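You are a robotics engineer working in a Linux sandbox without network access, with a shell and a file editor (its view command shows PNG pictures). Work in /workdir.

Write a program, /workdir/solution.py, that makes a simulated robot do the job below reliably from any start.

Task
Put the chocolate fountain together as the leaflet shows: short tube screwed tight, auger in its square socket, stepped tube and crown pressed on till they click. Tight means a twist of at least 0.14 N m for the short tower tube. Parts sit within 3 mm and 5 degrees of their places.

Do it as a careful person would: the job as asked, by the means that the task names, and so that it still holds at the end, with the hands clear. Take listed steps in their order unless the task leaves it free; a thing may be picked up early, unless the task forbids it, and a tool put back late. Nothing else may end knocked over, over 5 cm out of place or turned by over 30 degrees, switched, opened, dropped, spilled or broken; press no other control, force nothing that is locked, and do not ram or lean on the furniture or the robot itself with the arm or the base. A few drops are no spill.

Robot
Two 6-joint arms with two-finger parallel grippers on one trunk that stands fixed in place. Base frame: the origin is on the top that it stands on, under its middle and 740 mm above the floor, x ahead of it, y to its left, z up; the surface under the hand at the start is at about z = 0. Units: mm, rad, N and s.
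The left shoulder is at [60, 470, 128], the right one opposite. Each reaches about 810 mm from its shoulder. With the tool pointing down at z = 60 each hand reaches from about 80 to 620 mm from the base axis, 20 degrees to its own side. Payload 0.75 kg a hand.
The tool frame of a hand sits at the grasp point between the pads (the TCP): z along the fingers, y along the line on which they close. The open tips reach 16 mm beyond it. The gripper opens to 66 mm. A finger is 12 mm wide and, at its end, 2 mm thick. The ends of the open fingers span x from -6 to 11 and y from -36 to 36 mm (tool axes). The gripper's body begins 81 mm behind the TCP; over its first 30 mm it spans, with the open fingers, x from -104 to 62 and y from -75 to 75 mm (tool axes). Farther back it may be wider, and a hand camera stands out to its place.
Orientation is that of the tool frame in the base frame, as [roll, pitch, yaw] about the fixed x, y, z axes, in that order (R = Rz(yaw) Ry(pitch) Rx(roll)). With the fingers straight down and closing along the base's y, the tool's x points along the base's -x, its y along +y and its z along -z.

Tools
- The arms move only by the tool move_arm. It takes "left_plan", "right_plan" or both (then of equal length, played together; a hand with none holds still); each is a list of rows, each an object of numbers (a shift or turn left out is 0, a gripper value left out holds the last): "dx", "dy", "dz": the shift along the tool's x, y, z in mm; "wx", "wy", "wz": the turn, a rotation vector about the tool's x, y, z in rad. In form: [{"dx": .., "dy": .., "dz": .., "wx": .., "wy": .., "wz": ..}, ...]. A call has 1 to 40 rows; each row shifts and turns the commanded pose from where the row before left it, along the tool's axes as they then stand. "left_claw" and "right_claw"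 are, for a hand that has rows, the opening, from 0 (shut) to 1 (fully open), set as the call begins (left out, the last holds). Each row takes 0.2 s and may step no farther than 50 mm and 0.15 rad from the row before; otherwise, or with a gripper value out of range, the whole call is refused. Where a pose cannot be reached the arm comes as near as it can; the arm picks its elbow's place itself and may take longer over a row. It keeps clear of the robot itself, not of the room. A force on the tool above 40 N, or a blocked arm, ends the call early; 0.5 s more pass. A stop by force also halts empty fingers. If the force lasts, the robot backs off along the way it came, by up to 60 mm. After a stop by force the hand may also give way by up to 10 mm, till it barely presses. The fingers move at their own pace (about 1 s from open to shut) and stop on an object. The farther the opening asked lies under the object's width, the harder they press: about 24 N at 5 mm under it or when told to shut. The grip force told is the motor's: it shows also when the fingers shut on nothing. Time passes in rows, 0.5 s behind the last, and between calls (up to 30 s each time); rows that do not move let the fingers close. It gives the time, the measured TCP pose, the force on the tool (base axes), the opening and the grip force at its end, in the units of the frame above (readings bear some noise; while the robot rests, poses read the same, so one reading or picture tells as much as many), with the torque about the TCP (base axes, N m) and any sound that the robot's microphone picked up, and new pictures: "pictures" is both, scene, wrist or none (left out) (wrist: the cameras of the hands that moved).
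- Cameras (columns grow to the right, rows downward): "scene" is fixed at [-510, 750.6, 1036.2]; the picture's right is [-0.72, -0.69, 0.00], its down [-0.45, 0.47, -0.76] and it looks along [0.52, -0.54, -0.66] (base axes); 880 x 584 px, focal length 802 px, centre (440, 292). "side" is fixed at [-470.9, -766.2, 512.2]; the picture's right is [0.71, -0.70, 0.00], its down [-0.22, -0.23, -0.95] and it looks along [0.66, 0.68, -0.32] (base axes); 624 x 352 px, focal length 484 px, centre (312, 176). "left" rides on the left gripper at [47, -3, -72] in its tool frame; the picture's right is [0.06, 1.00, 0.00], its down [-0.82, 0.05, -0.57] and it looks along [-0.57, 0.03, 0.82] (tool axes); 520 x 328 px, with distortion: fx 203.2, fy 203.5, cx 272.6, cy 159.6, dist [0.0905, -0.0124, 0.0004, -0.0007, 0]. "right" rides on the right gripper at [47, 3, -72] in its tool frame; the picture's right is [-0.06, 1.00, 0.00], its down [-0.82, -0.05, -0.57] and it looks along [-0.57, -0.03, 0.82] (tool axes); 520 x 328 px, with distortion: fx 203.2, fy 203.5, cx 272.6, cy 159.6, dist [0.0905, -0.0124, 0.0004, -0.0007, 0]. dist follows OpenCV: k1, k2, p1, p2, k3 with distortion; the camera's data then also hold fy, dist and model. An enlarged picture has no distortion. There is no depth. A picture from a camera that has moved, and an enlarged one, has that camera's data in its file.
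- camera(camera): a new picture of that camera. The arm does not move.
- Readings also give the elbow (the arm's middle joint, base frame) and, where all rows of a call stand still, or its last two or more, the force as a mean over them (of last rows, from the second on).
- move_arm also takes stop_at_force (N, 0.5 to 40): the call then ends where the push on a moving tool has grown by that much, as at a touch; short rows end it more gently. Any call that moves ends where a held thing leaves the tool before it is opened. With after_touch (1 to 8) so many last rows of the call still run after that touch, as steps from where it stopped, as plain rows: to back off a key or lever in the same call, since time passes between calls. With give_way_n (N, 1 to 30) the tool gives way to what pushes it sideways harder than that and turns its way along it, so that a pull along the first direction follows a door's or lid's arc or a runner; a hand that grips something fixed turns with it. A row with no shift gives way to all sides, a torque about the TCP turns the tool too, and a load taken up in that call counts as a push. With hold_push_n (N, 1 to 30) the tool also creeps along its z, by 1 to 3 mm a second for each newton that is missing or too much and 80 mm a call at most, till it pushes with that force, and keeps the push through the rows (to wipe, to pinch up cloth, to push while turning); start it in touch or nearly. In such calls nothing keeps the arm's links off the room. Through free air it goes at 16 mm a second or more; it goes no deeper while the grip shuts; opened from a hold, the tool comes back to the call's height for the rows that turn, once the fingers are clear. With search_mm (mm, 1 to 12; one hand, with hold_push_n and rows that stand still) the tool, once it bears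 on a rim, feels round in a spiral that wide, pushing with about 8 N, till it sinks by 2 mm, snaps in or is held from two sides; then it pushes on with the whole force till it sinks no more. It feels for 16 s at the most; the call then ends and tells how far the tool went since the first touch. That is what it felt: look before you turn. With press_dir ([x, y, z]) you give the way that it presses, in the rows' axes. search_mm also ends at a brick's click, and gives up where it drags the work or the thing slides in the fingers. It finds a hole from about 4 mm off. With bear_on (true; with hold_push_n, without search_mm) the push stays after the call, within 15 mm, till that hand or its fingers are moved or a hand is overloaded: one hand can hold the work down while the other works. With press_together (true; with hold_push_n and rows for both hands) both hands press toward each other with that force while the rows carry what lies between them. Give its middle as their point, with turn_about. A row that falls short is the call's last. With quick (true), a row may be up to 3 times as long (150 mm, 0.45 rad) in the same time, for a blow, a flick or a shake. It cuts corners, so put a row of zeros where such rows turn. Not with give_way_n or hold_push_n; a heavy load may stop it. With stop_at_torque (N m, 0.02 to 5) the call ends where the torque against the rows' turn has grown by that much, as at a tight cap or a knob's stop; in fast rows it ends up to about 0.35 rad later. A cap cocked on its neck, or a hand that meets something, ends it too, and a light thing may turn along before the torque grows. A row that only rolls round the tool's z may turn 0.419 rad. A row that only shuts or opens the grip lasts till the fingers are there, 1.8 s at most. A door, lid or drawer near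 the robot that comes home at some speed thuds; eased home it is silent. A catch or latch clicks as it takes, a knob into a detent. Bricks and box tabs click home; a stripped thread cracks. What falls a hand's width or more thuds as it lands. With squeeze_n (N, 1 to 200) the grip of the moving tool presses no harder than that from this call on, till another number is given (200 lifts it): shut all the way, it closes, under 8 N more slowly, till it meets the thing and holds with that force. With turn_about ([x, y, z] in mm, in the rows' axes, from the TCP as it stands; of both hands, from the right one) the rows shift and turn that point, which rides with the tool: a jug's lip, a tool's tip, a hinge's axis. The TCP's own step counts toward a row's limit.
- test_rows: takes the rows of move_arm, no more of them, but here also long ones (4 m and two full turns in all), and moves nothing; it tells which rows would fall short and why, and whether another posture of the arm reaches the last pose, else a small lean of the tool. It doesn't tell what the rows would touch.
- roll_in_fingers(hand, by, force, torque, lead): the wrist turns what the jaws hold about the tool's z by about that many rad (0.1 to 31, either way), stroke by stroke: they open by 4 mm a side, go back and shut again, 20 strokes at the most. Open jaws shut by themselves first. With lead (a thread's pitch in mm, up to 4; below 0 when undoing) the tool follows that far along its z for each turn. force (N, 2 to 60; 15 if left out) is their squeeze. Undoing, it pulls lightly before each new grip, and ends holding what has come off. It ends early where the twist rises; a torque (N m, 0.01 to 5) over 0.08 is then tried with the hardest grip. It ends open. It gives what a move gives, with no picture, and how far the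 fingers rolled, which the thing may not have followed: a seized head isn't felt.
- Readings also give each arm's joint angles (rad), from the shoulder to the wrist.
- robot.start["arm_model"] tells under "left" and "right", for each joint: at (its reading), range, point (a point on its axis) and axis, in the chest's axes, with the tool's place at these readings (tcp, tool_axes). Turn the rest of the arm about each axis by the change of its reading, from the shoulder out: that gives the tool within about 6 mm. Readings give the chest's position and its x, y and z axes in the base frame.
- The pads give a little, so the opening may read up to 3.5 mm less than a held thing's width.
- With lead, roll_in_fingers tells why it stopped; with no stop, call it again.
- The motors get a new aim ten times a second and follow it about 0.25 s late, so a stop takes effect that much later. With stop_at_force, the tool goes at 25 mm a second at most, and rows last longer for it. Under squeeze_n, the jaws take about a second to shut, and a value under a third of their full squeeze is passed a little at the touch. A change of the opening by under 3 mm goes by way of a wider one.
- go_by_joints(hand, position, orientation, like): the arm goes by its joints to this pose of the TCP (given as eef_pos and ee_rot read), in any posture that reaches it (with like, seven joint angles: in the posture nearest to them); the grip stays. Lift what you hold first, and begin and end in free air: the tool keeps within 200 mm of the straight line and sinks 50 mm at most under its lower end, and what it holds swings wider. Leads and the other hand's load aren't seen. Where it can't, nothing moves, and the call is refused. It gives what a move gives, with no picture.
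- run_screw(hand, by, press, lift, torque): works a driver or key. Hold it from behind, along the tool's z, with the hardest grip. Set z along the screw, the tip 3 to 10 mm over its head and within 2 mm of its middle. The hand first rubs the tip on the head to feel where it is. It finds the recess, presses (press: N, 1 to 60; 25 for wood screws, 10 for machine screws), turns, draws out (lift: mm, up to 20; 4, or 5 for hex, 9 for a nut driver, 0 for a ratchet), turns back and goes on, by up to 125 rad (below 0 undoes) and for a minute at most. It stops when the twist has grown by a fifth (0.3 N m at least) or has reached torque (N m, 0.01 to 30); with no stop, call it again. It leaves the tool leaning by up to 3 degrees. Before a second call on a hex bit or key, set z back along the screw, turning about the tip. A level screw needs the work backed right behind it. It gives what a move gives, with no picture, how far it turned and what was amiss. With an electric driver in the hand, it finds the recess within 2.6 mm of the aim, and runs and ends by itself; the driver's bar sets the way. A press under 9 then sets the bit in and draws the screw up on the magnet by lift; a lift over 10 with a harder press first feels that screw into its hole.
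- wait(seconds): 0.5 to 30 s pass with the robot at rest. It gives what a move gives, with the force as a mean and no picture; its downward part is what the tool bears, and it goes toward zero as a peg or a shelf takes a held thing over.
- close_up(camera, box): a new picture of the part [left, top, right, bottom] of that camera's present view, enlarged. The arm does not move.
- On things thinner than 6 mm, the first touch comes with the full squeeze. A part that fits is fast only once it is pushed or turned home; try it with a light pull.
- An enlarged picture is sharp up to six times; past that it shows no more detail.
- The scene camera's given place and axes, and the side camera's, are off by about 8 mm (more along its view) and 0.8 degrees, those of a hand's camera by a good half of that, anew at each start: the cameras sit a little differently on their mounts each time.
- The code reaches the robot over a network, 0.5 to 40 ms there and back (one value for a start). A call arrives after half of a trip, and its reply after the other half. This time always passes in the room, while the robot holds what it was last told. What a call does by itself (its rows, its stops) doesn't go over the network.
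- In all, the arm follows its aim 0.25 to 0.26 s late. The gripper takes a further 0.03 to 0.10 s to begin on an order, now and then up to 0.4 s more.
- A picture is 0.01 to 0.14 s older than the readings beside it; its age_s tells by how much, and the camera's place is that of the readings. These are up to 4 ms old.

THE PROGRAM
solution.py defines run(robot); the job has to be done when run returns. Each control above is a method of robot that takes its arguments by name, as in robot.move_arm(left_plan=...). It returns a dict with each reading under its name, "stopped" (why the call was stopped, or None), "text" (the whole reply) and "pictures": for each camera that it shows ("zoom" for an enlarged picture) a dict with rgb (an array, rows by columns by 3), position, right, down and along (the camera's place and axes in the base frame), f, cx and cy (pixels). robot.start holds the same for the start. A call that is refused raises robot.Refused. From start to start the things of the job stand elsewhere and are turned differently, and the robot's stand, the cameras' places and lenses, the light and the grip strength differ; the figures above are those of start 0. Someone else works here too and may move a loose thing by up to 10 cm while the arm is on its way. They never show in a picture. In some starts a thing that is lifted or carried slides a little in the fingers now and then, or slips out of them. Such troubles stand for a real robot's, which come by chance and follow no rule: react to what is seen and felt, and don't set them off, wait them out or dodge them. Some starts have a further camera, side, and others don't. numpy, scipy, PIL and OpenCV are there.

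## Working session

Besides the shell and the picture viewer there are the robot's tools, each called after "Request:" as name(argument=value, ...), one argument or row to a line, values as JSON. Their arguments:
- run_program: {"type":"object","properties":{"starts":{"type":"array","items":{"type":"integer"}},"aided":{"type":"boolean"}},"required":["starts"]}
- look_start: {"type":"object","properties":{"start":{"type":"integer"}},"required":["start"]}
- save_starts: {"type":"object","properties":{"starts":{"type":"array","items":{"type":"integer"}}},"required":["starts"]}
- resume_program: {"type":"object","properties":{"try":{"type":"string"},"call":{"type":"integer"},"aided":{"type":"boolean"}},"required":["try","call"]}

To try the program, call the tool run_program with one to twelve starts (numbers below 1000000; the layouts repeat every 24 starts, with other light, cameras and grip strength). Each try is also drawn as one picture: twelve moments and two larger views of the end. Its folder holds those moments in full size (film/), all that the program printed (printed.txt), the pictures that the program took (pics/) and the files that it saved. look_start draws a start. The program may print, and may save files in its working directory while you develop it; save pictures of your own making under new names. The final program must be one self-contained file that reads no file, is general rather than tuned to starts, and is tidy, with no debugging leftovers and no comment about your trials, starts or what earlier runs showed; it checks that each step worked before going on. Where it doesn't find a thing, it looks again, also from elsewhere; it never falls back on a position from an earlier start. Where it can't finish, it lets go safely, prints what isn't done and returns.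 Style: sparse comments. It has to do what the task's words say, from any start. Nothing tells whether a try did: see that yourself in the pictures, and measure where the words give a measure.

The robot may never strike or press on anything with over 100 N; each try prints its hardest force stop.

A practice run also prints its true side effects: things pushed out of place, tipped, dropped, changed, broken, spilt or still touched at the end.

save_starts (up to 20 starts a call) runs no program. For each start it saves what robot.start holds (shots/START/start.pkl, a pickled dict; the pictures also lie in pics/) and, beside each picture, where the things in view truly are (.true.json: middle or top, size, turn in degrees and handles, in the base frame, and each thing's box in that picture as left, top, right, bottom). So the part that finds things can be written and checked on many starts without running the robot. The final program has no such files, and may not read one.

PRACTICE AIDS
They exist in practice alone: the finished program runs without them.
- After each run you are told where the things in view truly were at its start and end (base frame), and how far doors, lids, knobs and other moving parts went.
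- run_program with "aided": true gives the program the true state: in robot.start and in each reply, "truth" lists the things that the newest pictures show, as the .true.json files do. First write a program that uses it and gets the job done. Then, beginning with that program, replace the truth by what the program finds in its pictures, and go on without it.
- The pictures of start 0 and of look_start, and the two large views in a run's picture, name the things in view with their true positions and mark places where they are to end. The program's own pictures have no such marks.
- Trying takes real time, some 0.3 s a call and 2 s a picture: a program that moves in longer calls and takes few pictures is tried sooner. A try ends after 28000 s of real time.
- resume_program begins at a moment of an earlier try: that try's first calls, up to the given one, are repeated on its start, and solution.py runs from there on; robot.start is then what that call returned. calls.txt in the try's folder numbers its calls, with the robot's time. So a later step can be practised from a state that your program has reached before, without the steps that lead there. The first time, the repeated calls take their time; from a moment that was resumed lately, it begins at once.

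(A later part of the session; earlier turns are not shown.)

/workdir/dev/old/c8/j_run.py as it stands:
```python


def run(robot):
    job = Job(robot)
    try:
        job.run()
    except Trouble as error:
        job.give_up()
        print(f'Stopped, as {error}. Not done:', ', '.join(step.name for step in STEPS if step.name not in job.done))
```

```bash
cd /workdir/dev; cat i_task.py
```

```text
# ---------------------------------------------------------------- the steps, and ways to hold their parts

# At a gate, the height low on the held part passes the height high on the named part.
Gate = namedtuple('Gate', 'part high low tight')
# A part goes to its seat held at a height and width with one of the pitches; it may be picked up by the spare bands.
Step = namedtuple('Step', 'name height width pitches seat gates spare')
# A grip is the tool's pose in the part's frame; put is the tool's axes at the tower, if the grip serves there.
Grip = namedtuple('Grip', 'p R height width opening')
Plan = namedtuple('Plan', 'arm grip put')

STEPS = [
    Step('short tube', 43, 50, (0, 25, 40), 78, [Gate('base', 94, 0, True)], [(12, 50), (66, 45)]),
    Step('auger', 180, 11.5, (25, 35, 45, 60), 78, [Gate('short tube', 75, 0, False), Gate('base', 94, 0, True)],
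         [(90, 26)]),
    Step('large tier', 36, 52, (58,), 107, [Gate('auger', 191, 26.8, False), Gate('short tube', 75, 26.8, True)], []),
    Step('stepped tube', 55, 40, (35, 45), 141,
         [Gate('auger', 191, 0, False), Gate('auger', 163, 0, False), Gate('short tube', 75, 0, True)],
         [(23, 45), (98, 35)]),
    Step('middle tier', 32, 47, (40, 30, 50), 155.2,
         [Gate('auger', 191, 22.8, False), Gate('stepped tube', 112, 22.8, False),
          Gate('stepped tube', 74, 22.8, True)], []),
    Step('small tier', 28, 42, (25, 35, 45), 197.2,
         [Gate('auger', 191, 18.8, False), Gate('stepped tube', 112, 18.8, True)], []),
    Step('crown', 26, 54, (25, 35, 45), 241, [Gate('auger', 191, 0, False), Gate('stepped tube', 112, 0, True)],
         [(7, 42)]),
]
JOINTS = {'stepped tube': 1, 'small tier': 1, 'crown': 2}  # how many joints have clicked by the end of these steps
LEAD = 3.2
PAD = np.array([2.7, 0, 9])
ROUND = np.arange(-12, 12) * 15 * DEG


def cheapest(option):
    return option[0]


def clasp(height, width, az, pitch, roll=0.):
    """A grip across a part's axis."""
    R = attitude(az, pitch * DEG, roll)
    return Grip(height * UP - R @ (PAD if pitch else PAD * UP), R, height, width, min(width + 30, 66))


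def pinch(shape, az, lean, roll):
    """A grip on the wall at a tier's rim."""
    rim, inner = np.insert(shape.section[:2], 1, 0, 1)
    inward = unit(inner - rim)
    R = np.stack([EYE[1], np.cross(inward, EYE[1]), inward], 1) @ turn([0, lean * DEG, 0]) @ turn(UP * roll)
    return Grip(turn(UP * az) @ (rim + 8 * inward - R @ PAD), turn(UP * az) @ R, 0, 0, 28)


def spare_grips(step):
    shape, bands = SHAPES[step.name], [(step.height, step.width), *step.spare]
    grips = [clasp(*band, 0, pitch, roll) for band, pitch, roll in product(bands, range(15, 170, 15), (0, np.pi))]
    if 'tier' in step.name:
        grips += [pinch(shape, 0, lean, roll) for lean, roll in product((0, -30, 30), (0, np.pi))]
    grips = [grip for grip in grips
             if gap_between(hand_solids(grip.p, grip.R, grip.opening), [(shape, np.zeros(3), EYE)]) > 4]
    return [grip._replace(p=turn(UP * az) @ grip.p, R=turn(UP * az) @ grip.R) for grip in grips for az in ROUND]


def hands_gap(a, b):
    """The least gap between two hands on one part, while either of them comes or goes."""
    def hand(grip, back):
        return hand_solids(grip.p - back * grip.R[:, 2], grip.R, grip.opening if back else grip.width)

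    backs = (0, 0), (1, 0), (0, 1), (25, 0), (0, 25), (55, 0), (0, 55)
    return min(gap_between(hand(a, u), hand(b, v)) for u, v in backs)


class Tracker:
    """Keeps track of the tower and of the part in hand."""

    def __init__(self, robot):
        self.cell = Cell(robot)
        self.scout, self.model, self.parts = Scout(self.cell), self.cell.model, self.cell.parts
        self.plan = None

    def frame(self, name):
        return self.cell.frame(self.parts[name])

    def tower(self):
        return [body for name, body in self.parts.items() if name == 'base' or body.parent]

    def top(self):
        return max(self.cell.frame(body).p[2] + body.shape.height for body in self.tower())

    def seat(self, step):
        return self.frame('base').at(step.seat)

    def radius(self, p):
        """How far the points are from the tower's axis."""
        return norm((p - self.frame('base').p)[..., :2])

    def skin(self, name):
        f = self.frame(name)
        return f.p + SHAPES[name].skin @ f.R.T

    def threaded(self, step):
        return self.radius(self.frame(step.name).at(step.height)) < 20

    def spot(self, arm, name):
        """Whether the hand's camera shows the part where it was, or close by."""
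        cell, f, middle = self.cell, self.frame(name), SHAPES[name].height / 2
        if f.R[2, 2] > 0.99 and f.p[2] < 8 and name == 'auger':
            return cell.look(arm.hand, self.parts[name])
        if f.R[2, 2] > 0.998 and f.p[2] < 8:
            return (cell.look(arm.hand, self.parts[name])
                    or cell.look(arm.hand, cell.renew(name, [8, 8, .5, .01, .01, .1])))
        return any(cell.look(arm.hand, cell.renew(name, [k] * 3 + [k / 100] * 3, middle)) for k in (3, 8))

    def track(self, step):
        """Checks that the hand still holds the part, and measures how."""
        arm, grip, _ = self.plan
        if arm.width < grip.width - 9:
            raise Lost(f'the {step.name} is not in the hand')
        sigma = np.array([2, .7, 2, .015, .06, .015] if grip.width else [3, 3, 3, .05, .06, .05])
        for camera, k in (arm.hand, 1), (arm.hand, 4), (self.cell.other(arm).hand, 3):
            if self.cell.look(camera, self.cell.renew(step.name, k * sigma, grip.height)):
                return
        raise Hidden(f'the {step.name} does not show in the hand')

    def resight(self, *cameras):
        """Measures the base anew, as it may have been shifted."""
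        cameras = [camera for camera in cameras if len(self.cell.sees(camera, self.parts['base'])[0]) > 80]
        if cameras:
            base = self.cell.renew('base', [10, 10, .2, .002, .002, .05])
            if not sum(self.cell.look(camera, base) for camera in cameras):
                raise Moved('base')

    def read_socket(self, arm):
        """Looks down the short tube at how the square socket is turned."""
        self.cell.park(self.cell.other(arm))
        for sides in (1.8, -1.8, 2.3, -2.3), (-2.3, 2.3, -1.8, 1.8), (2.7, -2.7, 1.5, -1.5):
            for _ in range(2):
                mouth = self.frame('base').at(94)
                if self.cell.vantage(arm, mouth, [(5, 200), (15, 200), (25, 220)], sides, without=self.tower()):
                    self.resight(arm.hand)
                if norm(self.frame('base').at(94) - mouth) < 8:
                    break
            base = self.cell.renew('base', [.5, .5, .2, .002, .002, .2])
            if self.cell.look(arm.hand, base, SOCKET, np.arange(4) * np.pi / 8):
                return self.cell.look(arm.hand, base)
        raise Trouble('the socket does not show')

    def station(self, arm, step, avoid=()):
        """Takes the hand's camera to where it has the tower from the side."""
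        target = self.frame('base').at((self.top() + step.seat) / 2)
        self.cell.vantage(arm, target, [(220, 90), (260, 120), (300, 160), (200, 200)], (0, .4, -.4, .8, -.8),
                          avoid, self.tower())

    def sits(self, step, beside=2.5, above=2.2):
        """Whether the part shows on the tower, upright and that near its seat."""
        for k in 1, 3:
            body = self.cell.renew(step.name, k * np.array([1.5, 1.5, 3, .02, .02, .05]), step.height)
            if sum(self.cell.look(hand, body) for hand in HANDS):
                f = self.cell.frame(body)
                off = f.at(20 if step.name == 'auger' else body.shape.height / 2)
                off = np.r_[(off - self.seat(step))[:2], f.p[2] - self.seat(step)[2]]
                log('MEASURE', step.name, off, np.degrees(swing(UP, f.R[:, 2])), self.cell.snaps, truth(step.name, 'base'))
                return norm(off[:2]) < beside and -2.5 < off[2] < above and f.R[2, 2] > np.cos(1.6 * beside * DEG)
        return False


# ---------------------------------------------------------------- picking up, handing over and setting down

class Handler(Tracker):
    def shaft(self, arm, p, R, away, solids, opening=66):
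        """The cost and the first posture of a straight way in to the pose; None if it is blocked or out of reach."""
        path = []
        for share in 1, 0.5, 0:
            path.append(arm.posture(p + share * away, R, path[-1] if path else None))
            if path[-1] is None or arm.chain.room(path[-1]) < 0.1:
                return None
        gap = min(self.cell.clearance(arm, q, solids, opening) for q in path)
        if gap < 2.5 or abs(path[-1] - path[0]).max() > 1.2:
            return None
        room = min(arm.chain.room(q) for q in path)
        return 30 / min(gap, 25) + 0.2 / room + norm(path[-1] - path[0]), path[0]

    def serving(self, arm, step):
        """The plans whose grips let the arm take the part down the tower, with their costs and postures there."""
        seat, yaw = self.seat(step), rotvec(self.frame('base').R)[2]
        solids, bearing = self.cell.solids([self.parts[step.name], *self.tower()]), arm.chain.bearing(seat)
        for k, pitch in enumerate(step.pitches):
            puts = [clasp(step.height, step.width, bearing + az, pitch) for az in ROUND[9:16]]
            ways = [self.shaft(arm, seat + put.p, put.R, (self.top() + 15 - seat[2]) * UP, solids) for put in puts]
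            extra = 0.3 * k + 2 * (k > 2 or pitch > step.pitches[0] == 0)
            for i, az in enumerate(ROUND):
                grip = clasp(step.height, step.width, bearing - yaw + az, pitch)
                options = [(way[0] + 0.2 * abs(way[1][5]) + extra, Plan(arm, grip, put.R), way[1])
                           for j, put, way in zip(range(9, 16), puts, ways)
                           if way and (SHAPES[step.name].round or (i - j) % 6 == 0)]
                if options:
                    yield options

    def lift(self, step, grip):
        """How far the part is lifted to come free."""
        z = self.skin(step.name)[:, 2]
        if self.threaded(step):
            return self.top() + 15 - z.min()
        return max(z.max() - self.frame(step.name).at(grip.height)[2] + 35, 135 - z.min() if z.min() > 60 else 40)

    def approach(self, step, grip):
        """The shift from the grip to where the hand comes in."""
        R = self.frame(step.name).R @ grip.R
        return self.lift(step, grip) * UP if abs(R[2, 1]) < 0.15 else -55 * R[:, 2]

    def choose(self, step):
        """The best plan for picking the part up: one that takes it to the tower, or else to the other hand."""
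        at, part = self.frame(step.name), self.parts[step.name]
        solids = self.cell.solids([part] + [body for body in self.tower() if body.parent and self.threaded(step)])

        def pick(arm, grip):
            p, R = at.carry(grip.p, grip.R)
            if R[2, 2] < -0.35 and p[2] + (GRIPPER.skin @ R[2]).min() > 5:
                way = self.shaft(arm, p, R, self.approach(step, grip), solids, grip.opening)
                return way and (way[0] + max(norm(p - arm.chain.shoulder) - 480, 0) / 150, way[1])
            return None

        arms, options = [arm for arm in self.cell.arms.values() if norm(at.p - arm.chain.shoulder) < 780], []
        for plans in chain(*(self.serving(arm, step) for arm in arms)):
            way = pick(*plans[0][1][:2])
            options += [(cost + way[0] + 0.3 * norm(q - way[1]), plan) for cost, plan, q in plans if way]
        if options:
            return min(options, key=cheapest)[1]
        for arm, grip in product(arms, spare_grips(step)):
            way = pick(arm, grip)
            if way:
                options.append((way[0] + 2 * (at.R @ grip.R)[2, 2], Plan(arm, grip, None)))
        takers = {arm: self.takers(self.cell.other(arm), step) for arm in arms}
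        options = ((cost + meeting[0], plan) for cost, plan in sorted(options, key=cheapest)[:60]
                   if (meeting := self.meeting(step, plan, takers[plan.arm])))
        options = list(islice(options, 6))
        if not options:
            raise Trouble(f'no grip takes the {step.name} to the tower')
        return min(options, key=cheapest)[1]

    def takers(self, arm, step):
        """The plans by which the arm may take the part over from the other hand."""
        plans = [min(options, key=cheapest)[1] for options in self.serving(arm, step)]
        return plans + [Plan(arm, clasp(*band, az, pitch), None) for band in step.spare if step.name == 'auger'
                        for az, pitch in product(ROUND[::2], (70, 110))]

    def meeting(self, step, giving, takers):
        """The best handover: its cost, the taker's plan and the giver's posture; None if the hands cannot meet."""
        cell, (giver, grip, _), taker = self.cell, giving, self.cell.other(giving.arm)
        solids, load = cell.solids([self.parts[step.name]]), (SHAPES[step.name], -grip.p @ grip.R, grip.R.T)
        takers = [(plan, gap) for plan in takers if (gap := hands_gap(grip, plan.grip)) > 7]
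        options = []
        for R, (plan, gap) in zip(Rotation.from_quat(RNG.normal(size=(8000, 4))).as_matrix(), cycle(takers)):
            down = (R @ grip.R)[2, 2], (R @ plan.grip.R)[2, 2]
            if max(down) > 0 or len(options) > 15:
                continue
            part = Frame(RNG.uniform([180, -250, 150], [420, 250, 380]), R)
            q = giver.posture(*part.carry(grip.p, grip.R))
            if q is None or giver.chain.room(q) < 0.2 or cell.clearance(giver, q, solids, load=load) < 35:
                continue
            p, axes = part.carry(plan.grip.p, plan.grip.R)
            way = self.shaft(taker, p, axes, -55 * axes[:, 2], solids + giver.solids(q)[3:])
            if way and cell.clearance(giver, q, taker.solids(way[1])[3:]) > 30:
                cost = way[0] + 40 / min(gap, 25) + 0.2 / giver.chain.room(q) + part.p[2] / 200 + sum(down)
                options.append((cost + 0.3 * (abs(q[3]) + abs(way[1][3])) + 5 * (plan.put is None), plan, q))
        return min(options, key=cheapest, default=None)

    def grasp(self, step, plan, away):
        """Brings the hand in to the plan's grip and shuts it."""
        cell, (arm, grip, _) = self.cell, plan

        def aim(back):
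            p, R = self.frame(step.name).carry(grip.p, grip.R)
            return p + back * unit(away), R

        cell.travel(arm, arm.posture(*aim(norm(away))), claw=grip.opening)
        if not self.spot(arm, step.name):
            raise Moved(step.name)
        arm.settle(*aim(norm(away) - 12), 2.5, 2)
        arm.slide(*aim(6), touch=True)
        arm.settle(*aim(0), 1.2, 3)
        seen = self.spot(arm, step.name)
        if seen:
            arm.settle(*aim(0), 2, 2)
            arm.jaws(0)
        if not seen or abs(arm.width - grip.width) > 9:
            arm.jaws(grip.opening)
            arm.shift(away, touch=True)
< truncated lines 288-365 >
... for q in down[::-2]):
                path = cell.route(arm, q)
                if path:
                    cell.follow(arm, path)
                    arm.drive(down[:2], touch=True)
                    arm.drive(down[1:], touch=True, stop_at_force=12)
                    del self.parts[step.name]
                    arm.jaws(grip.opening)
                    arm.shift(40 * UP - 50 * R[:, 2], touch=True)
                    return spot
        raise Trouble(f'there is no room to set the {step.name} down')


# ---------------------------------------------------------------- the assembly

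class Job(Handler):
    def __init__(self, robot):
        super().__init__(robot)
        self.done, self.last_seen = [], None

    def over(self, gate, above):
        return self.upright(self.frame(gate.part).at(gate.high) + above * UP, gate.low, self.plan.put)

    def offset(self, gate):
        return self.cell.frame(self.plan.arm.held).at(gate.low) - self.frame(gate.part).at(gate.high)

    def watch(self, step, gate):
        arm, watcher = self.plan.arm, self.cell.other(self.plan.arm)
        self.track(step)
        self.cell.look(watcher.hand, arm.held)
        if gate.part == 'auger':
            self.cell.renew('auger', [.2, .2, .2, .012, .012, .02])
        for camera in watcher.hand, arm.hand:
            self.cell.look(camera, self.parts[gate.part])

    def enter(self, step, gate):
        """Lines the held part up just above the gate and lowers it in; where it catches, it is lifted again."""
        arm = self.plan.arm
        for attempt in range(8):
            arm.slide(*self.over(gate, 10 if attempt == 0 else 6), touch=attempt > 0)
            if attempt > 1:
                self.resight(self.cell.other(arm).hand, arm.hand)
            if attempt > 1 and step.name == 'auger' and gate.tight:
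                f, angle = self.frame('auger'), 9 * DEG * (attempt - 1) * (-1) ** attempt
                self.cell.place('auger', *screwed(f.p, f.R, angle), [1] * 3 + [.01] * 3, arm.hand, pivot=step.height)
            if gate.tight or attempt or gate is step.gates[0]:
                self.watch(step, gate)
            arm.slide(*self.over(gate, 4))
            aside = RNG.normal(size=3) * [.5, .5, 0] * (attempt > 2)
            for _ in range(6):
                e = self.offset(gate) + aside
                if norm(e[:2]) < (0.6 if gate.tight else 1.5):
                    break
                arm.shift(-e * [1, 1, 0] - UP * (max(0.3, e[2] - 4) if e[2] > 1 else e[2] - 5))
            e = self.offset(gate) + aside
            arm.shift(-e * [.5, .5, 0] - UP * (e[2] + 8), 2.5, touch=True)
            if gate.tight or arm.width < step.width - 6:
                self.track(step)
            log('gate', gate, attempt, e, '->', self.offset(gate))
            if self.offset(gate)[2] < -3.5:
                return
        raise Trouble(f'the {step.name} does not go onto the {gate.part}')

    def lower(self, step):
        """Lowers the part to its seat, with a little more push each time."""
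        arm, gate = self.plan.arm, step.gates[-1]
        for push in (7, 10) if step.name == 'stepped tube' else (2, 4, 7, 10):
            depth = self.seat(step)[2] + gate.low - self.frame(gate.part).at(gate.high)[2]
            arm.slide(*self.over(gate, depth - push), 4, touch=True)
            self.track(step)
            log('SEAT', push, self.offset(gate) - depth * UP, self.cell.snaps, truth(step.name))
            if self.offset(gate)[2] - depth < 2 and (self.cell.snaps or step.name != 'stepped tube'):
                break

    def insert(self, step):
        cell, arm, first = self.cell, self.plan.arm, step.gates[0]
        watcher = cell.other(arm)
        if step.name == 'auger':
            self.read_socket(watcher)
        hover = self.top() + 15 - self.frame(first.part).at(first.high)[2] + first.low
        way = [arm.posture(*self.over(gate, above)) for gate, above in ((first, hover), (step.gates[-1], -10))]
        if any(q is None for q in way):
            raise Awry(f'the {step.name} is held awry')
        bulk = [solid for q in way for solid in arm.solids(q)]
        self.station(watcher, step, bulk)
        self.resight(watcher.hand)
        if not cell.route(arm, way[0]):
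            cell.park(watcher)
            cell.travel(arm, arm.posture(*self.over(first, hover)))
            self.station(watcher, step, bulk)
        cell.travel(arm, arm.posture(*self.over(first, hover)))
        self.track(step)
        before = self.frame('base').p
        self.resight(watcher.hand)
        if norm(self.frame('base').p - before) > 10:
            raise Moved('base')
        for gate in step.gates:
            self.enter(step, gate)
        if step.name not in ('short tube', 'crown'):
            self.lower(step)
        f = self.frame(step.name)
        cell.place(step.name, f.p, f.R, [1, 1, 3, .02, .02, .05], parent=self.parts['base'])
        arm.jaws(66)

    def stroke(self, arm, angle, **options):
        """Turns the gripped short tube clockwise about its axis, following the thread."""
        (p, R, _), axis, path = arm.pose(), self.frame('short tube').at(50), [arm.q]
        for a in np.linspace(0, angle, int(angle / 0.14) + 2)[1:]:
            spin, sink = turn(-a * UP), a * LEAD / 2 / np.pi + min(a, 1)
            path.append(arm.posture(axis + spin @ (p - axis) - sink * UP, spin @ R, path[-1]))
            if path[-1] is None:
                raise Trouble('the wrist does not turn that far')
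        arm.drive(path[1:], touch=True, **options)

    def centre(self, arm, step):
        """Rolls the open hand back round the short tube and centres it. Returns the twist read with nothing to turn."""
        sense = np.sign(arm.chain.axes[5] @ arm.chain.R0[:, 2])
        arm.drive(arm.sweep(arm.q, np.r_[arm.q[:5], -2.85 * sense]))
        arm.drive([arm.q + [0, 0, 0, 0, 0, 0.1 * sense]])
        idle = arm.twist
        self.resight(arm.hand)
        if not self.sits(step, 4, 14):
            raise Askew('the short tube is not on the boss')
        R = arm.pose(np.r_[arm.q[:5], -2.7 * sense])[1]
        arm.settle(self.frame(step.name).at(48), turn(swing(R[:, 2], -UP)) @ R, 0.8, 4)
        return idle

    def screw(self, step):
        """Turns the short tube home stroke by stroke, and then tight."""
        cell, foot, peaks = self.cell, self.frame(step.name).p, []
        arm = min(cell.arms.values(), key=lambda a: norm(foot - a.chain.shoulder) + 0.1 * norm(foot - a.pose()[0]))
        square = attitude(arm.chain.bearing(foot), 0)
        self.withdraw(cell.other(arm))
        cell.park(cell.other(arm))
        if arm.pose()[1][2, 2] > -0.98 or norm(arm.pose()[0] - foot) > 80:
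            self.withdraw(arm)
            cell.travel(arm, arm.posture(foot + 65 * UP + 65 * square[:, 0], square), claw=66)
            self.resight(arm.hand)
            arm.slide(self.frame(step.name).at(55), square)
        try:
            for _ in range(9):
                idle, left = self.centre(arm, step), (self.frame(step.name).p - self.seat(step))[2]
                arm.jaws(0)
                if left > 1:
                    self.stroke(arm, min((left - 0.6) * 2 * np.pi / LEAD, 5.2), stop_at_torque=0.15)
                for _ in range(30 if left <= 1 else 0):
                    self.stroke(arm, 0.04 if peaks else 0.08)
                    log('   twist', arm.twist, idle)
                    peaks += [arm.twist - idle] * (arm.twist - idle > 0.25)
                    if len(peaks) > 3 or arm.twist - idle > 0.4:
                        break
                arm.jaws(66)
                if peaks:
                    print(f'The short tube is tightened with {max(peaks):.2f} N m.')
                    return
            raise Trouble('the short tube does not get tight')
        finally:
            arm.jaws(66)
            arm.drive(arm.sweep(arm.q, np.r_[arm.q[:5], 0]))

    def flats(self, arm, height, reach):
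        """The pose that has the fingers' lower edges, that far behind their tips, at this height on the tower."""
        base = self.frame('base')
        R = attitude(arm.chain.bearing(base.p) + 0.5 * np.sign(arm.chain.shoulder[1]), 70 * DEG)
        return base.at(height) - R @ [8 + .319 * reach, 0, 16.3 - .948 * reach], R

    def press(self, arm, height, opening, reach, aside, joints, trust=False):
        """Presses on the tower with both fingers, till that many joints have clicked or one comes undone.
        With trust, joints that bear the whole push in silence count as home."""
        cell, (p, R) = self.cell, self.flats(arm, height + 10, reach)
        away = 70 * unit(np.cross(UP, R[:, 1])) + 10 * UP if aside else 30 * UP
        cell.travel(arm, arm.posture(p + away, R), claw=opening)
        self.resight(*HANDS)
        arm.settle(self.flats(arm, height + 10, reach)[0] + 0.7 * away * aside, R, 1, 4)
        if aside:
            arm.slide(*self.flats(arm, height + 10, reach))
        for above in range(2, -20, -3):
            reply = arm.slide(*self.flats(arm, height + above, reach), 3, touch=True)
            log('PRESS', height, above, cell.snaps, reply.get('heard'), truth('crown', 'stepped tube', 'base'))
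            if cell.snaps >= joints or 'pop' in str(reply.get('heard')):
                break
        else:
            if trust and arm.pose()[0][2] > self.flats(arm, height - 6, reach)[0][2]:
                print('No click is heard, but the tower bears a full push and sinks no more.')
                cell.snaps = joints
        arm.slide(*self.flats(arm, height + 12, reach), touch=True)
        arm.shift(away, touch=True)

    def latch(self, step):
        """Presses till the part's joint and all below it have clicked. The small tier passes a push to the lowest."""
        arm, joints = self.plan.arm, JOINTS[step.name]
        tube, crown, tier = (253, 18, 8, False), (273, 42, 18, False), (215, 60, 10, True)
        for attempt in range(4):
            self.press(arm, *(crown if step.name == 'crown' else tube), joints, trust=attempt > 0)
            if step.name == 'crown':
                self.press(arm, *tier, self.cell.snaps + 1)
            if self.cell.snaps >= joints:
                return
        raise Trouble(f'the {step.name} does not click')

    def finish(self, step):
        if step.name == 'short tube':
            self.screw(step)
        for arm in self.cell.arms.values():
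            self.withdraw(arm)
        self.resight(*HANDS)
        if self.cell.snaps < JOINTS.get(step.name, -9):
            if not self.sits(step, 3.5, 9):
                raise Askew(f'the {step.name} is not on the tower')
            self.latch(step)
            self.resight(*HANDS)
        if not self.sits(step):
            raise Askew(f'the {step.name} does not sit right')

    def locate(self, step):
        """Looks for a part that has got away: on the tower, and then wherever it may have fallen."""
        name, cell = step.name, self.cell
        if self.radius(self.last_seen) < 50:
            self.parts.pop(name, None)
            cell.place(name, self.seat(step), self.frame('base').R, [2, 2, 5, .03, .03, .1], parent=self.parts['base'])
            for arm in cell.arms.values():
                self.station(arm, step)
            self.resight(*HANDS)
            if self.sits(step, 3.5, 14 if name == 'short tube' else 4):
                return
        if name == 'auger' and self.radius(self.last_seen) > 50:
            f = self.frame('stand')
            self.scout.suppose('stand', f.p, f.R)
            if self.scout.confirm('stand'):
                return
        if not (self.scout.seek(name, self.last_seen) or name != 'auger' and self.scout.find(name)):
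            raise Trouble(f'the {name} is not to be found')

    def recover(self, step, trouble):
        cell, name, body = self.cell, step.name, self.parts.get(step.name)
        if body:
            self.last_seen = self.frame(name).p
        if body and body.hand:
            (arm, grip, _), at_tower = self.plan, self.radius(self.last_seen) < 30
            arm.jaws(0)
            if isinstance(trouble, Lost) and (at_tower or arm.width < 2):
                del self.parts[name]
                arm.jaws(66)
                if not at_tower and arm.pose()[0][2] < 200:
                    arm.shift(70 * UP, touch=True)
            else:
                self.unthread(step)
            if arm.held and isinstance(trouble, (Lost, Hidden)):
                self.last_seen = self.set_down(step)
            elif isinstance(trouble, Awry):
                self.plan = Plan(arm, grip, None)
        for arm in cell.arms.values():
            if not arm.held:
                self.withdraw(arm)
        if trouble.args == ('base',):
            cell.clear()
            self.scout.find_base()
        elif isinstance(trouble, Moved) and not body.hand:
            standing = self.frame(name).R[2, 2] > 0.99 and self.last_seen[2] < 10
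            if not (standing and self.scout.find('stand' if name == 'auger' else name)):
                self.parts.pop(name, None)
        if name not in self.parts or isinstance(trouble, Askew):
            self.locate(step)

    def mount(self, step):
        troubles = []
        while len(troubles) < 12 and all(sum(str(a) == str(b) for b in troubles) < 3 for a in troubles):
            try:
                if troubles:
                    self.recover(step, troubles[-1])
                if not self.parts[step.name].parent:
                    if not self.parts[step.name].hand:
                        self.take(step)
                    for _ in range(2):
                        if self.plan.put is None:
                            self.hand_over(step)
                    if self.plan.put is None:
                        raise Hidden(f'no hand gets a grip on the {step.name} that serves')
                    self.insert(step)
                return self.finish(step)
            except Trouble as error:
                log('TROUBLE', repr(error), truth(step.name, 'base'))
                print(f'Setback with the {step.name}: {error}.')
                troubles.append(error)
        raise troubles[-1]

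    def run(self):
        self.scout.start()
        for step in STEPS:
            self.mount(step)
            self.done.append(step.name)
            print(f'The {step.name} is in place.')
        self.cell.clear()

    def give_up(self):
        """Sets down what is in hand and takes the arms out of the way, as far as that can be done."""
        for step in STEPS:
            body = self.parts.get(step.name)
            if body and body.hand:
                with suppress(Trouble):
                    self.unthread(step)
                    self.set_down(step)
        for arm in self.cell.arms.values():
            with suppress(Trouble):
                if not arm.held:
                    arm.jaws(66)
                    if 'base' in self.parts:
                        self.withdraw(arm)
                    self.cell.park(arm)
```

```bash
cd /workdir/dev; cat f_cell.py e_arm.py j_run.py
```

```text
# ---------------------------------------------------------------- the work cell: seeing, and moving clear of things

class Cell:
    def __init__(self, robot):
        self.robot, self.model, self.parts, self.snaps = robot, Model(robot.start), {}, 0
        self.lenses = {name: Picture(d) for name, d in robot.start['pictures'].items()}
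        self.fixed = [name for name in self.lenses if name not in HANDS]
        self.arms = {hand: Arm(self, hand) for hand in HANDS}
        for arm in self.arms.values():
            arm.read(robot.start)
        self.fixtures = [(MAST_FOOT, np.zeros(3), EYE), (MAST, *along(np.zeros(3), np.array([-.42, 0, 1])))]
        self.fixtures += [(ARM_FOOT, arm.chain.shoulder * [1, 1, 0], EYE) for arm in self.arms.values()]

    def call(self, name, **options):
        try:
            reply = getattr(self.robot, name)(**options)
        except self.robot.Refused as refusal:
            raise Trouble(f'{name} was refused: {refusal}') from refusal
        heard = str(reply.get('heard'))
        self.snaps += heard.count('snap') - heard.count('pop')
        for hand, arm in self.arms.items():
            if hand + '_eef_pos' in reply:
                arm.read(reply)
        return reply

    def stops(self):
        return {hand: arm.stop for hand, arm in self.arms.items()}

    def frame(self, body):
        return self.model.frame(body, self.stops())

    def place(self, name, p, R, sigma, hand=None, parent=None, pivot=0., shape=None):
        """Takes the part to be at this pose, give or take sigma. What sits on it goes along."""
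        old = self.parts.get(name)
        body = Body(shape or SHAPES[name], p, R, self.model.unknowns(sigma), hand, parent, pivot)
        f = self.model.support(body, self.stops())
        body.p, body.R = f.R.T @ (p - f.p), f.R.T @ R
        for other, b in self.parts.items():
            if old and b.parent is old:
                self.parts[other] = Body(b.shape, b.p, b.R, b.index, None, body, b.pivot)
        self.parts[name] = body
        return body

    def renew(self, name, sigma, pivot=0.):
        """Lets the part's pose be unknown again by that much."""
        old, f = self.parts[name], self.frame(self.parts[name])
        return self.place(name, f.p, f.R, sigma, old.hand, old.parent, pivot, old.shape)

    def solids(self, without=()):
        frames = [(b.shape, self.frame(b)) for b in self.parts.values() if b not in without]
        return self.fixtures + [(shape, f.p, f.R) for shape, f in frames]

    def screens(self, camera, *bodies):
        """All that may hide the bodies, in the camera's axes."""
        c = self.frame(self.model.cameras[camera])
        solids = self.solids(bodies)
        for hand, arm in self.arms.items():
            solids = solids + arm.solids()[:2 if hand == camera else None]
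        return [(shape, c.R.T @ (p - c.p), c.R.T @ R) for shape, p, R in solids]

    def sees(self, camera, body, shape=None):
        """The pixels and Jacobian of the body's edges that the camera should show."""
        f = self.model.relative(camera, body, self.stops())
        return trace(self.lenses[camera], shape or body.shape, f.p, f.R, self.screens(camera, body), 1)[::2]

    def zoom(self, camera, middle, half):
        size = np.array([self.lenses[camera].w, self.lenses[camera].h])
        middle, half = np.clip(middle, size / 12, size - size / 12), np.maximum(half, size / 12)
        corners = np.r_[np.maximum(middle - half, 0), np.minimum(middle + half, size)].round().astype(int)
        return Picture(self.call('close_up', camera=camera, box=corners.tolist())['pictures']['zoom'])

    def look(self, camera, body, shape=None, yaws=(0,)):
        """Measures the body in a close-up, trying these turns about its axis. False where it does not show."""
        for hand in {camera, body.hand} & set(HANDS):
            self.arms[hand].fix()
        screens, shape = self.screens(camera, body), shape or body.shape
        f = self.model.relative(camera, body, self.stops())
        cov = self.model.covariance(f) + spread(0.3, 0.2 * DEG)
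        uv, J = self.sees(camera, body, shape)
        if len(uv) < 25:
            return False
        margin = 2.5 * np.sqrt(((J @ cov) * J).sum(1).max()) + 3
        pic = self.zoom(camera, (uv.min(0) + uv.max(0)) / 2, np.ptp(uv, axis=0) / 2 + margin)
        fits = [(fit_shape(pic, shape, f.p, f.R @ turn(UP * yaw), cov, screens), yaw) for yaw in yaws]
        fit, yaw = max(fits, key=lambda pair: pair[0].quality if pair[0] else 0)
        if fit is None or fit.quality < 0.33:
            return False
        body.R = body.R @ turn(UP * yaw)
        self.model.add(camera, body, self.stops(), fit, shape.round)
        return True

    def clearance(self, arm, q, solids, width=None, load=None, table=-4.):
        """The least gap between the solids or the table and the arm, with a load (shape, place, axes) in its tool."""
        own = arm.solids(q, width)
        if load:
            _, p, R = own[2]
            own.append((load[0], p + R @ load[1], R @ load[2]))
        skin = np.vstack([shape.skin @ R.T + p for shape, p, R in own if shape not in (FOREARM, UPPER_ARM)])
        links = np.vstack([p + np.outer(np.linspace(low, shape.height, 8), R[:, 2])
                           for (shape, p, R), low in zip(own[3:5], (0, 150))])
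        P, thick = np.vstack([skin, links]), np.r_[np.zeros(len(skin)), np.full(len(links), FOREARM.radius)]
        least = (P[:, 2] - thick).min() - table
        for shape, p, R in solids:
            local = (P - p) @ R
            near = (np.hypot(local[:, 0], local[:, 1]) - thick < shape.radius + 60) & (local[:, 2] < shape.height + 90)
            if near.any():
                least = min(least, (shape.distance(local[near]) - thick[near]).min())
        return least

    def other(self, arm):
        return self.arms[HANDS[arm.hand == 'left']]

    def route(self, arm, goal, margins=(20,)):
        """A path by the joints to the posture that keeps clear of everything, or None."""
        solids = self.solids([arm.held]) + self.other(arm).solids()
        load = arm.held and (arm.held.shape, *self.model.local(arm.held))

        def gap(q):
            return self.clearance(arm, q, solids, load=load)

        def raised(q, by):
            return np.clip(q + by * np.array([0, -1, 0, 0, 1, 0]), *(arm.chain.limits.T + [[0.07], [-0.07]]))

        p, R, _ = arm.pose()
        aside = [arm.posture(p + 50 * heading(az), R, arm.q) for az in np.arange(8) * np.pi / 4]
        ways = [[raised(arm.q, a), raised(goal, b)] for a in (0, .15, .35, .6) for b in (0, .15, .35, .6)]
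        ways += [[raised(arm.q, a), via, raised(goal, a)] for a in (0, .3) for via in self.vias(arm, goal)]
        ways += [[q, raised(q, a), raised(goal, .15)] for q in aside if q is not None for a in (.35, .6)]
        ways = sorted(([arm.q, *way, goal] for way in ways), key=lambda way: norm(np.diff(way, axis=0)).sum())
        for margin in margins:
            need = min(margin, gap(arm.q) - 1, gap(goal) - 1)
            for way in ways:
                path = [q for a, b in zip(way, way[1:]) if norm(b - a) > 1e-6 for q in arm.sweep(a, b)] or [goal]
                if all(gap(q) > need for q in path[::-1]):
                    return path
        return None

    def vias(self, arm, goal):
        mid = (arm.q + goal) / 2
        return [np.array([q1, q2, 1.2, mid[3], 1.3, mid[5]]) for q1 in (arm.q[0], mid[0], goal[0]) for q2 in (-.5, -.1)]

    def travel(self, arm, goal, **options):
        path = None if goal is None else self.route(arm, goal, (20, 8))
        if path is None:
            raise Trouble(f'the {arm.hand} arm has no clear way')
        self.follow(arm, path, **options)

    def follow(self, arm, path, **options):
        reply = arm.drive(path, **options)
        if reply['stopped']:
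            raise Trouble(f'the {arm.hand} arm was stopped: {reply["stopped"]}')

    def aim(self, arm, eye, target, spin=0.):
        """The posture that puts the hand's camera at eye, with the target in the free part of its picture."""
        p, R = self.model.local(self.model.cameras[arm.hand])
        sight = R @ unit(np.array([0, -0.2, 1]))
        axes = attitude(arm.chain.bearing(eye), 0, spin)
        axes = turn(swing(axes @ sight, unit(target - eye))) @ axes
        return arm.posture(eye - axes @ p, axes)

    def vantage(self, arm, target, stances, sides=(0, .5, -.5, 1, -1, 1.6, -1.6, 2.3, -2.3), avoid=(), without=()):
        """Takes the hand's camera to the first stance (back, up) and side from which it has the target in view."""
        solids = self.solids() + self.other(arm).solids() + list(avoid)
        for back, up in stances:
            for side in sides:
                az = arm.chain.bearing(target) + side
                eye = target - back * heading(az) + up * UP
                q = self.aim(arm, eye, target, np.clip(wrap(arm.chain.bearing(eye) - az), -2.4, 2.4))
                if q is None or self.clearance(arm, q, solids) < 30:
                    continue
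                if any(shape.hides((target - p)[None] @ R, (eye - p) @ R)[0] for shape, p, R in self.solids(without)):
                    continue
                path = self.route(arm, q)
                if path:
                    self.follow(arm, path)
                    return True
        return False

    def park(self, arm):
        q = arm.posture(arm.chain.shoulder + [220, 0, 250], attitude(0, 0.3))
        if abs(q - arm.q).max() > 0.1:
            self.travel(arm, q)

    def clear(self):
        for arm in sorted(self.arms.values(), key=lambda arm: -arm.pose()[0][2]):
            self.park(arm)

# ---------------------------------------------------------------- moving an arm

def along(a, b):
    """A frame at a whose z points to b."""
    return a, turn(swing(UP, unit(b - a)))


def hand_solids(p, R, width):
    return [(FINGERS[0], p + R[:, 1] * width / 2, R), (FINGERS[1], p - R[:, 1] * width / 2, R), (GRIPPER, p, R)]


def gap_between(these, those):
    pairs = chain(product(these, those), product(those, these))
    return min(b.distance((a.skin @ A.T + p - q) @ B).min() for (a, p, A), (b, q, B) in pairs)


class Arm:
    SLACK = np.array([3.8, 9, 6, 2.5, 1.5, 3]) / 1000
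    SAG = np.array([0, -4, -3, 0, -4.5, 0]) / 1000

    def __init__(self, cell, hand):
        self.cell, self.hand, self.model, self.chain = cell, hand, cell.model, cell.model.chains[hand]
        self.lag, self.stop, self.anchor = np.zeros(6), Stop(hand, None), None

    @property
    def held(self):
        return next((body for body in self.cell.parts.values() if body.hand == self.hand), None)

    def read(self, reply):
        self.q = self.chain.angles(reply, self.hand)
        self.width, self.twist = reply[self.hand + '_grip_width'], reply[self.hand + '_wrist_torque'][2]
        near = self.anchor is not None and abs(self.q - self.anchor).max() < 0.35
        self.stop = Stop(self.hand, self.q, self.stop.index if near else None)

    def fix(self):
        """The present stop, with unknowns for what the arm's model misses round this posture."""
        if self.stop.index is None:
            self.stop.index, self.anchor = self.model.unknowns([.0006] * 3 + [.001] * 3), self.q
        return self.stop

    def errors(self):
        x = self.model.x[self.model.errors[self.hand]]
        return x[:6] + (0 if self.stop.index is None else self.model.x[self.stop.index]), x[6:]

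    def pose(self, q=None):
        """Where the tool truly is at these readings, with the joints' places."""
        dq, dp = self.errors()
        p, R, points, _ = self.chain.forward((self.q if q is None else q) + dq)
        return p + dp, R, points + dp

    def posture(self, p, R, near=None):
        """The readings at which the tool truly has this pose, or None."""
        dq, dp = self.errors()
        q = self.chain.inverse(p - dp, R, self.chain.guess(p, R) if near is None else near + dq)
        if q is None:
            return None
        if near is None:
            q = wrap(q if q[4] > 0 else q * [1, 1, 1, 1, -1, 1] + [0, 0, 0, np.pi, 0, np.pi])
        return q - dq if self.chain.room(q - dq) > 0.04 else None

    def solids(self, q=None, width=None):
        """The arm's bulk as (shape, place, axes), from the fingers inward."""
        p, R, points = self.pose(q)
        return [*hand_solids(p, R, self.width if width is None else width),
                (FOREARM, *along(points[2], points[4])), (UPPER_ARM, *along(points[1], points[2]))]

    def sweep(self, a, b, mm=40., rad=0.13):
        """Postures that lead from a to b by the joints, a row apart."""
        J = [self.chain.forward(a + (b - a) * u)[3] @ (b - a) for u in (0, .5, 1)]
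        n = int(np.ceil(max(max(norm(v[:3]) / mm, norm(v[3:]) / rad) for v in J) + 1e-6))
        return [a + (b - a) * (i + 1) / n for i in range(n)]

    def straight(self, p, R, mm=15., q=None):
        """Postures that lead the tool straight to this pose."""
        path = [self.q if q is None else q]
        p0, R0, _ = self.pose(path[0])
        w = rotvec(R @ R0.T)
        n = int(np.ceil(max(norm(p - p0) / mm, norm(w) / 0.08, 1e-6)))
        for i in range(1, n + 1):
            path.append(self.posture(p0 + (p - p0) * i / n, turn(w * i / n) @ R0, path[-1]))
            if path[-1] is None or abs(path[-1] - path[-2]).max() > 0.5:
                return None
        return path[1:]

    def rows(self, path):
        """Rows along the path. Each joint is led by its friction's slack, on the side to which it moves."""
        rows, last = [], self.q
        p0, R0 = self.chain.forward(last + self.lag + self.SAG)[:2]
        for q in path:
            lag = self.SLACK * np.sign(q - last) * (abs(q - last) * len(path) > 8e-4)
            p, R = self.chain.forward(q + lag + self.SAG)[:2]
            d, w = R0.T @ (p - p0), rotvec(R0.T @ R)
            n = int(np.ceil(max(norm(d) / 49, norm(w) / 0.148, 1e-6)))
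            for i in range(n):
                step = np.r_[turn(-w * i / n) @ d, w] / n
                rows.append(dict(zip(('dx', 'dy', 'dz', 'wx', 'wy', 'wz'), step.tolist())))
            last, p0, R0 = q, p, R
        return rows, lag

    def drive(self, path, touch=False, **options):
        """Runs the path and returns the last reply. Unless it may touch, a shortfall counts as the servo's bias."""
        for i in range(0, len(path), 30):
            piece = path[i:i + 30]
            (rows, lag), far = self.rows(piece), abs(piece[-1] - self.q).max() > 0.15
            reply = self.call(rows + [{'dx': 0.}], **options)
            short = piece[-1] - self.q
            self.lag = lag + short * (1 if touch else 0.2 if far else 0.5)
            if reply['stopped']:
                self.lag = np.zeros(6)
                break
        return reply

    def call(self, rows, claw=None, **options):
        if claw is not None:
            options[self.hand + '_claw'] = float(np.clip(claw / 66, 0, 1))
        reply = self.cell.call('move_arm', **{self.hand + '_plan': rows}, **options)
        if self.held and 'left the tool' in str(reply['stopped']):
            self.lag = np.zeros(6)
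            raise Lost(f'a part has left the {self.hand} hand')
        return reply

    def jaws(self, width):
        self.call([{'dx': 0.}] * 5, claw=width)

    def slide(self, p, R, mm=15., **options):
        path = self.straight(p, R, mm)
        if path is None:
            raise Trouble(f'the {self.hand} arm does not reach {p.round()}')
        return self.drive(path, **options)

    def shift(self, by, mm=15., **options):
        p, R, _ = self.pose()
        return self.slide(p + by, R, mm, **options)

    def settle(self, p, R, within=0.3, tries=4):
        for _ in range(tries):
            at, axes, _ = self.pose()
            if norm(at - p) < within and norm(rotvec(axes @ R.T)) < within * DEG:
                break
            self.slide(p, R)



def run(robot):
    job = Job(robot)
    try:
        job.run()
    except Exception as error:
        job.give_up()
        print(f'Stopped, as {error}. Not done:', ', '.join(step.name for step in STEPS if step.name not in job.done))
```

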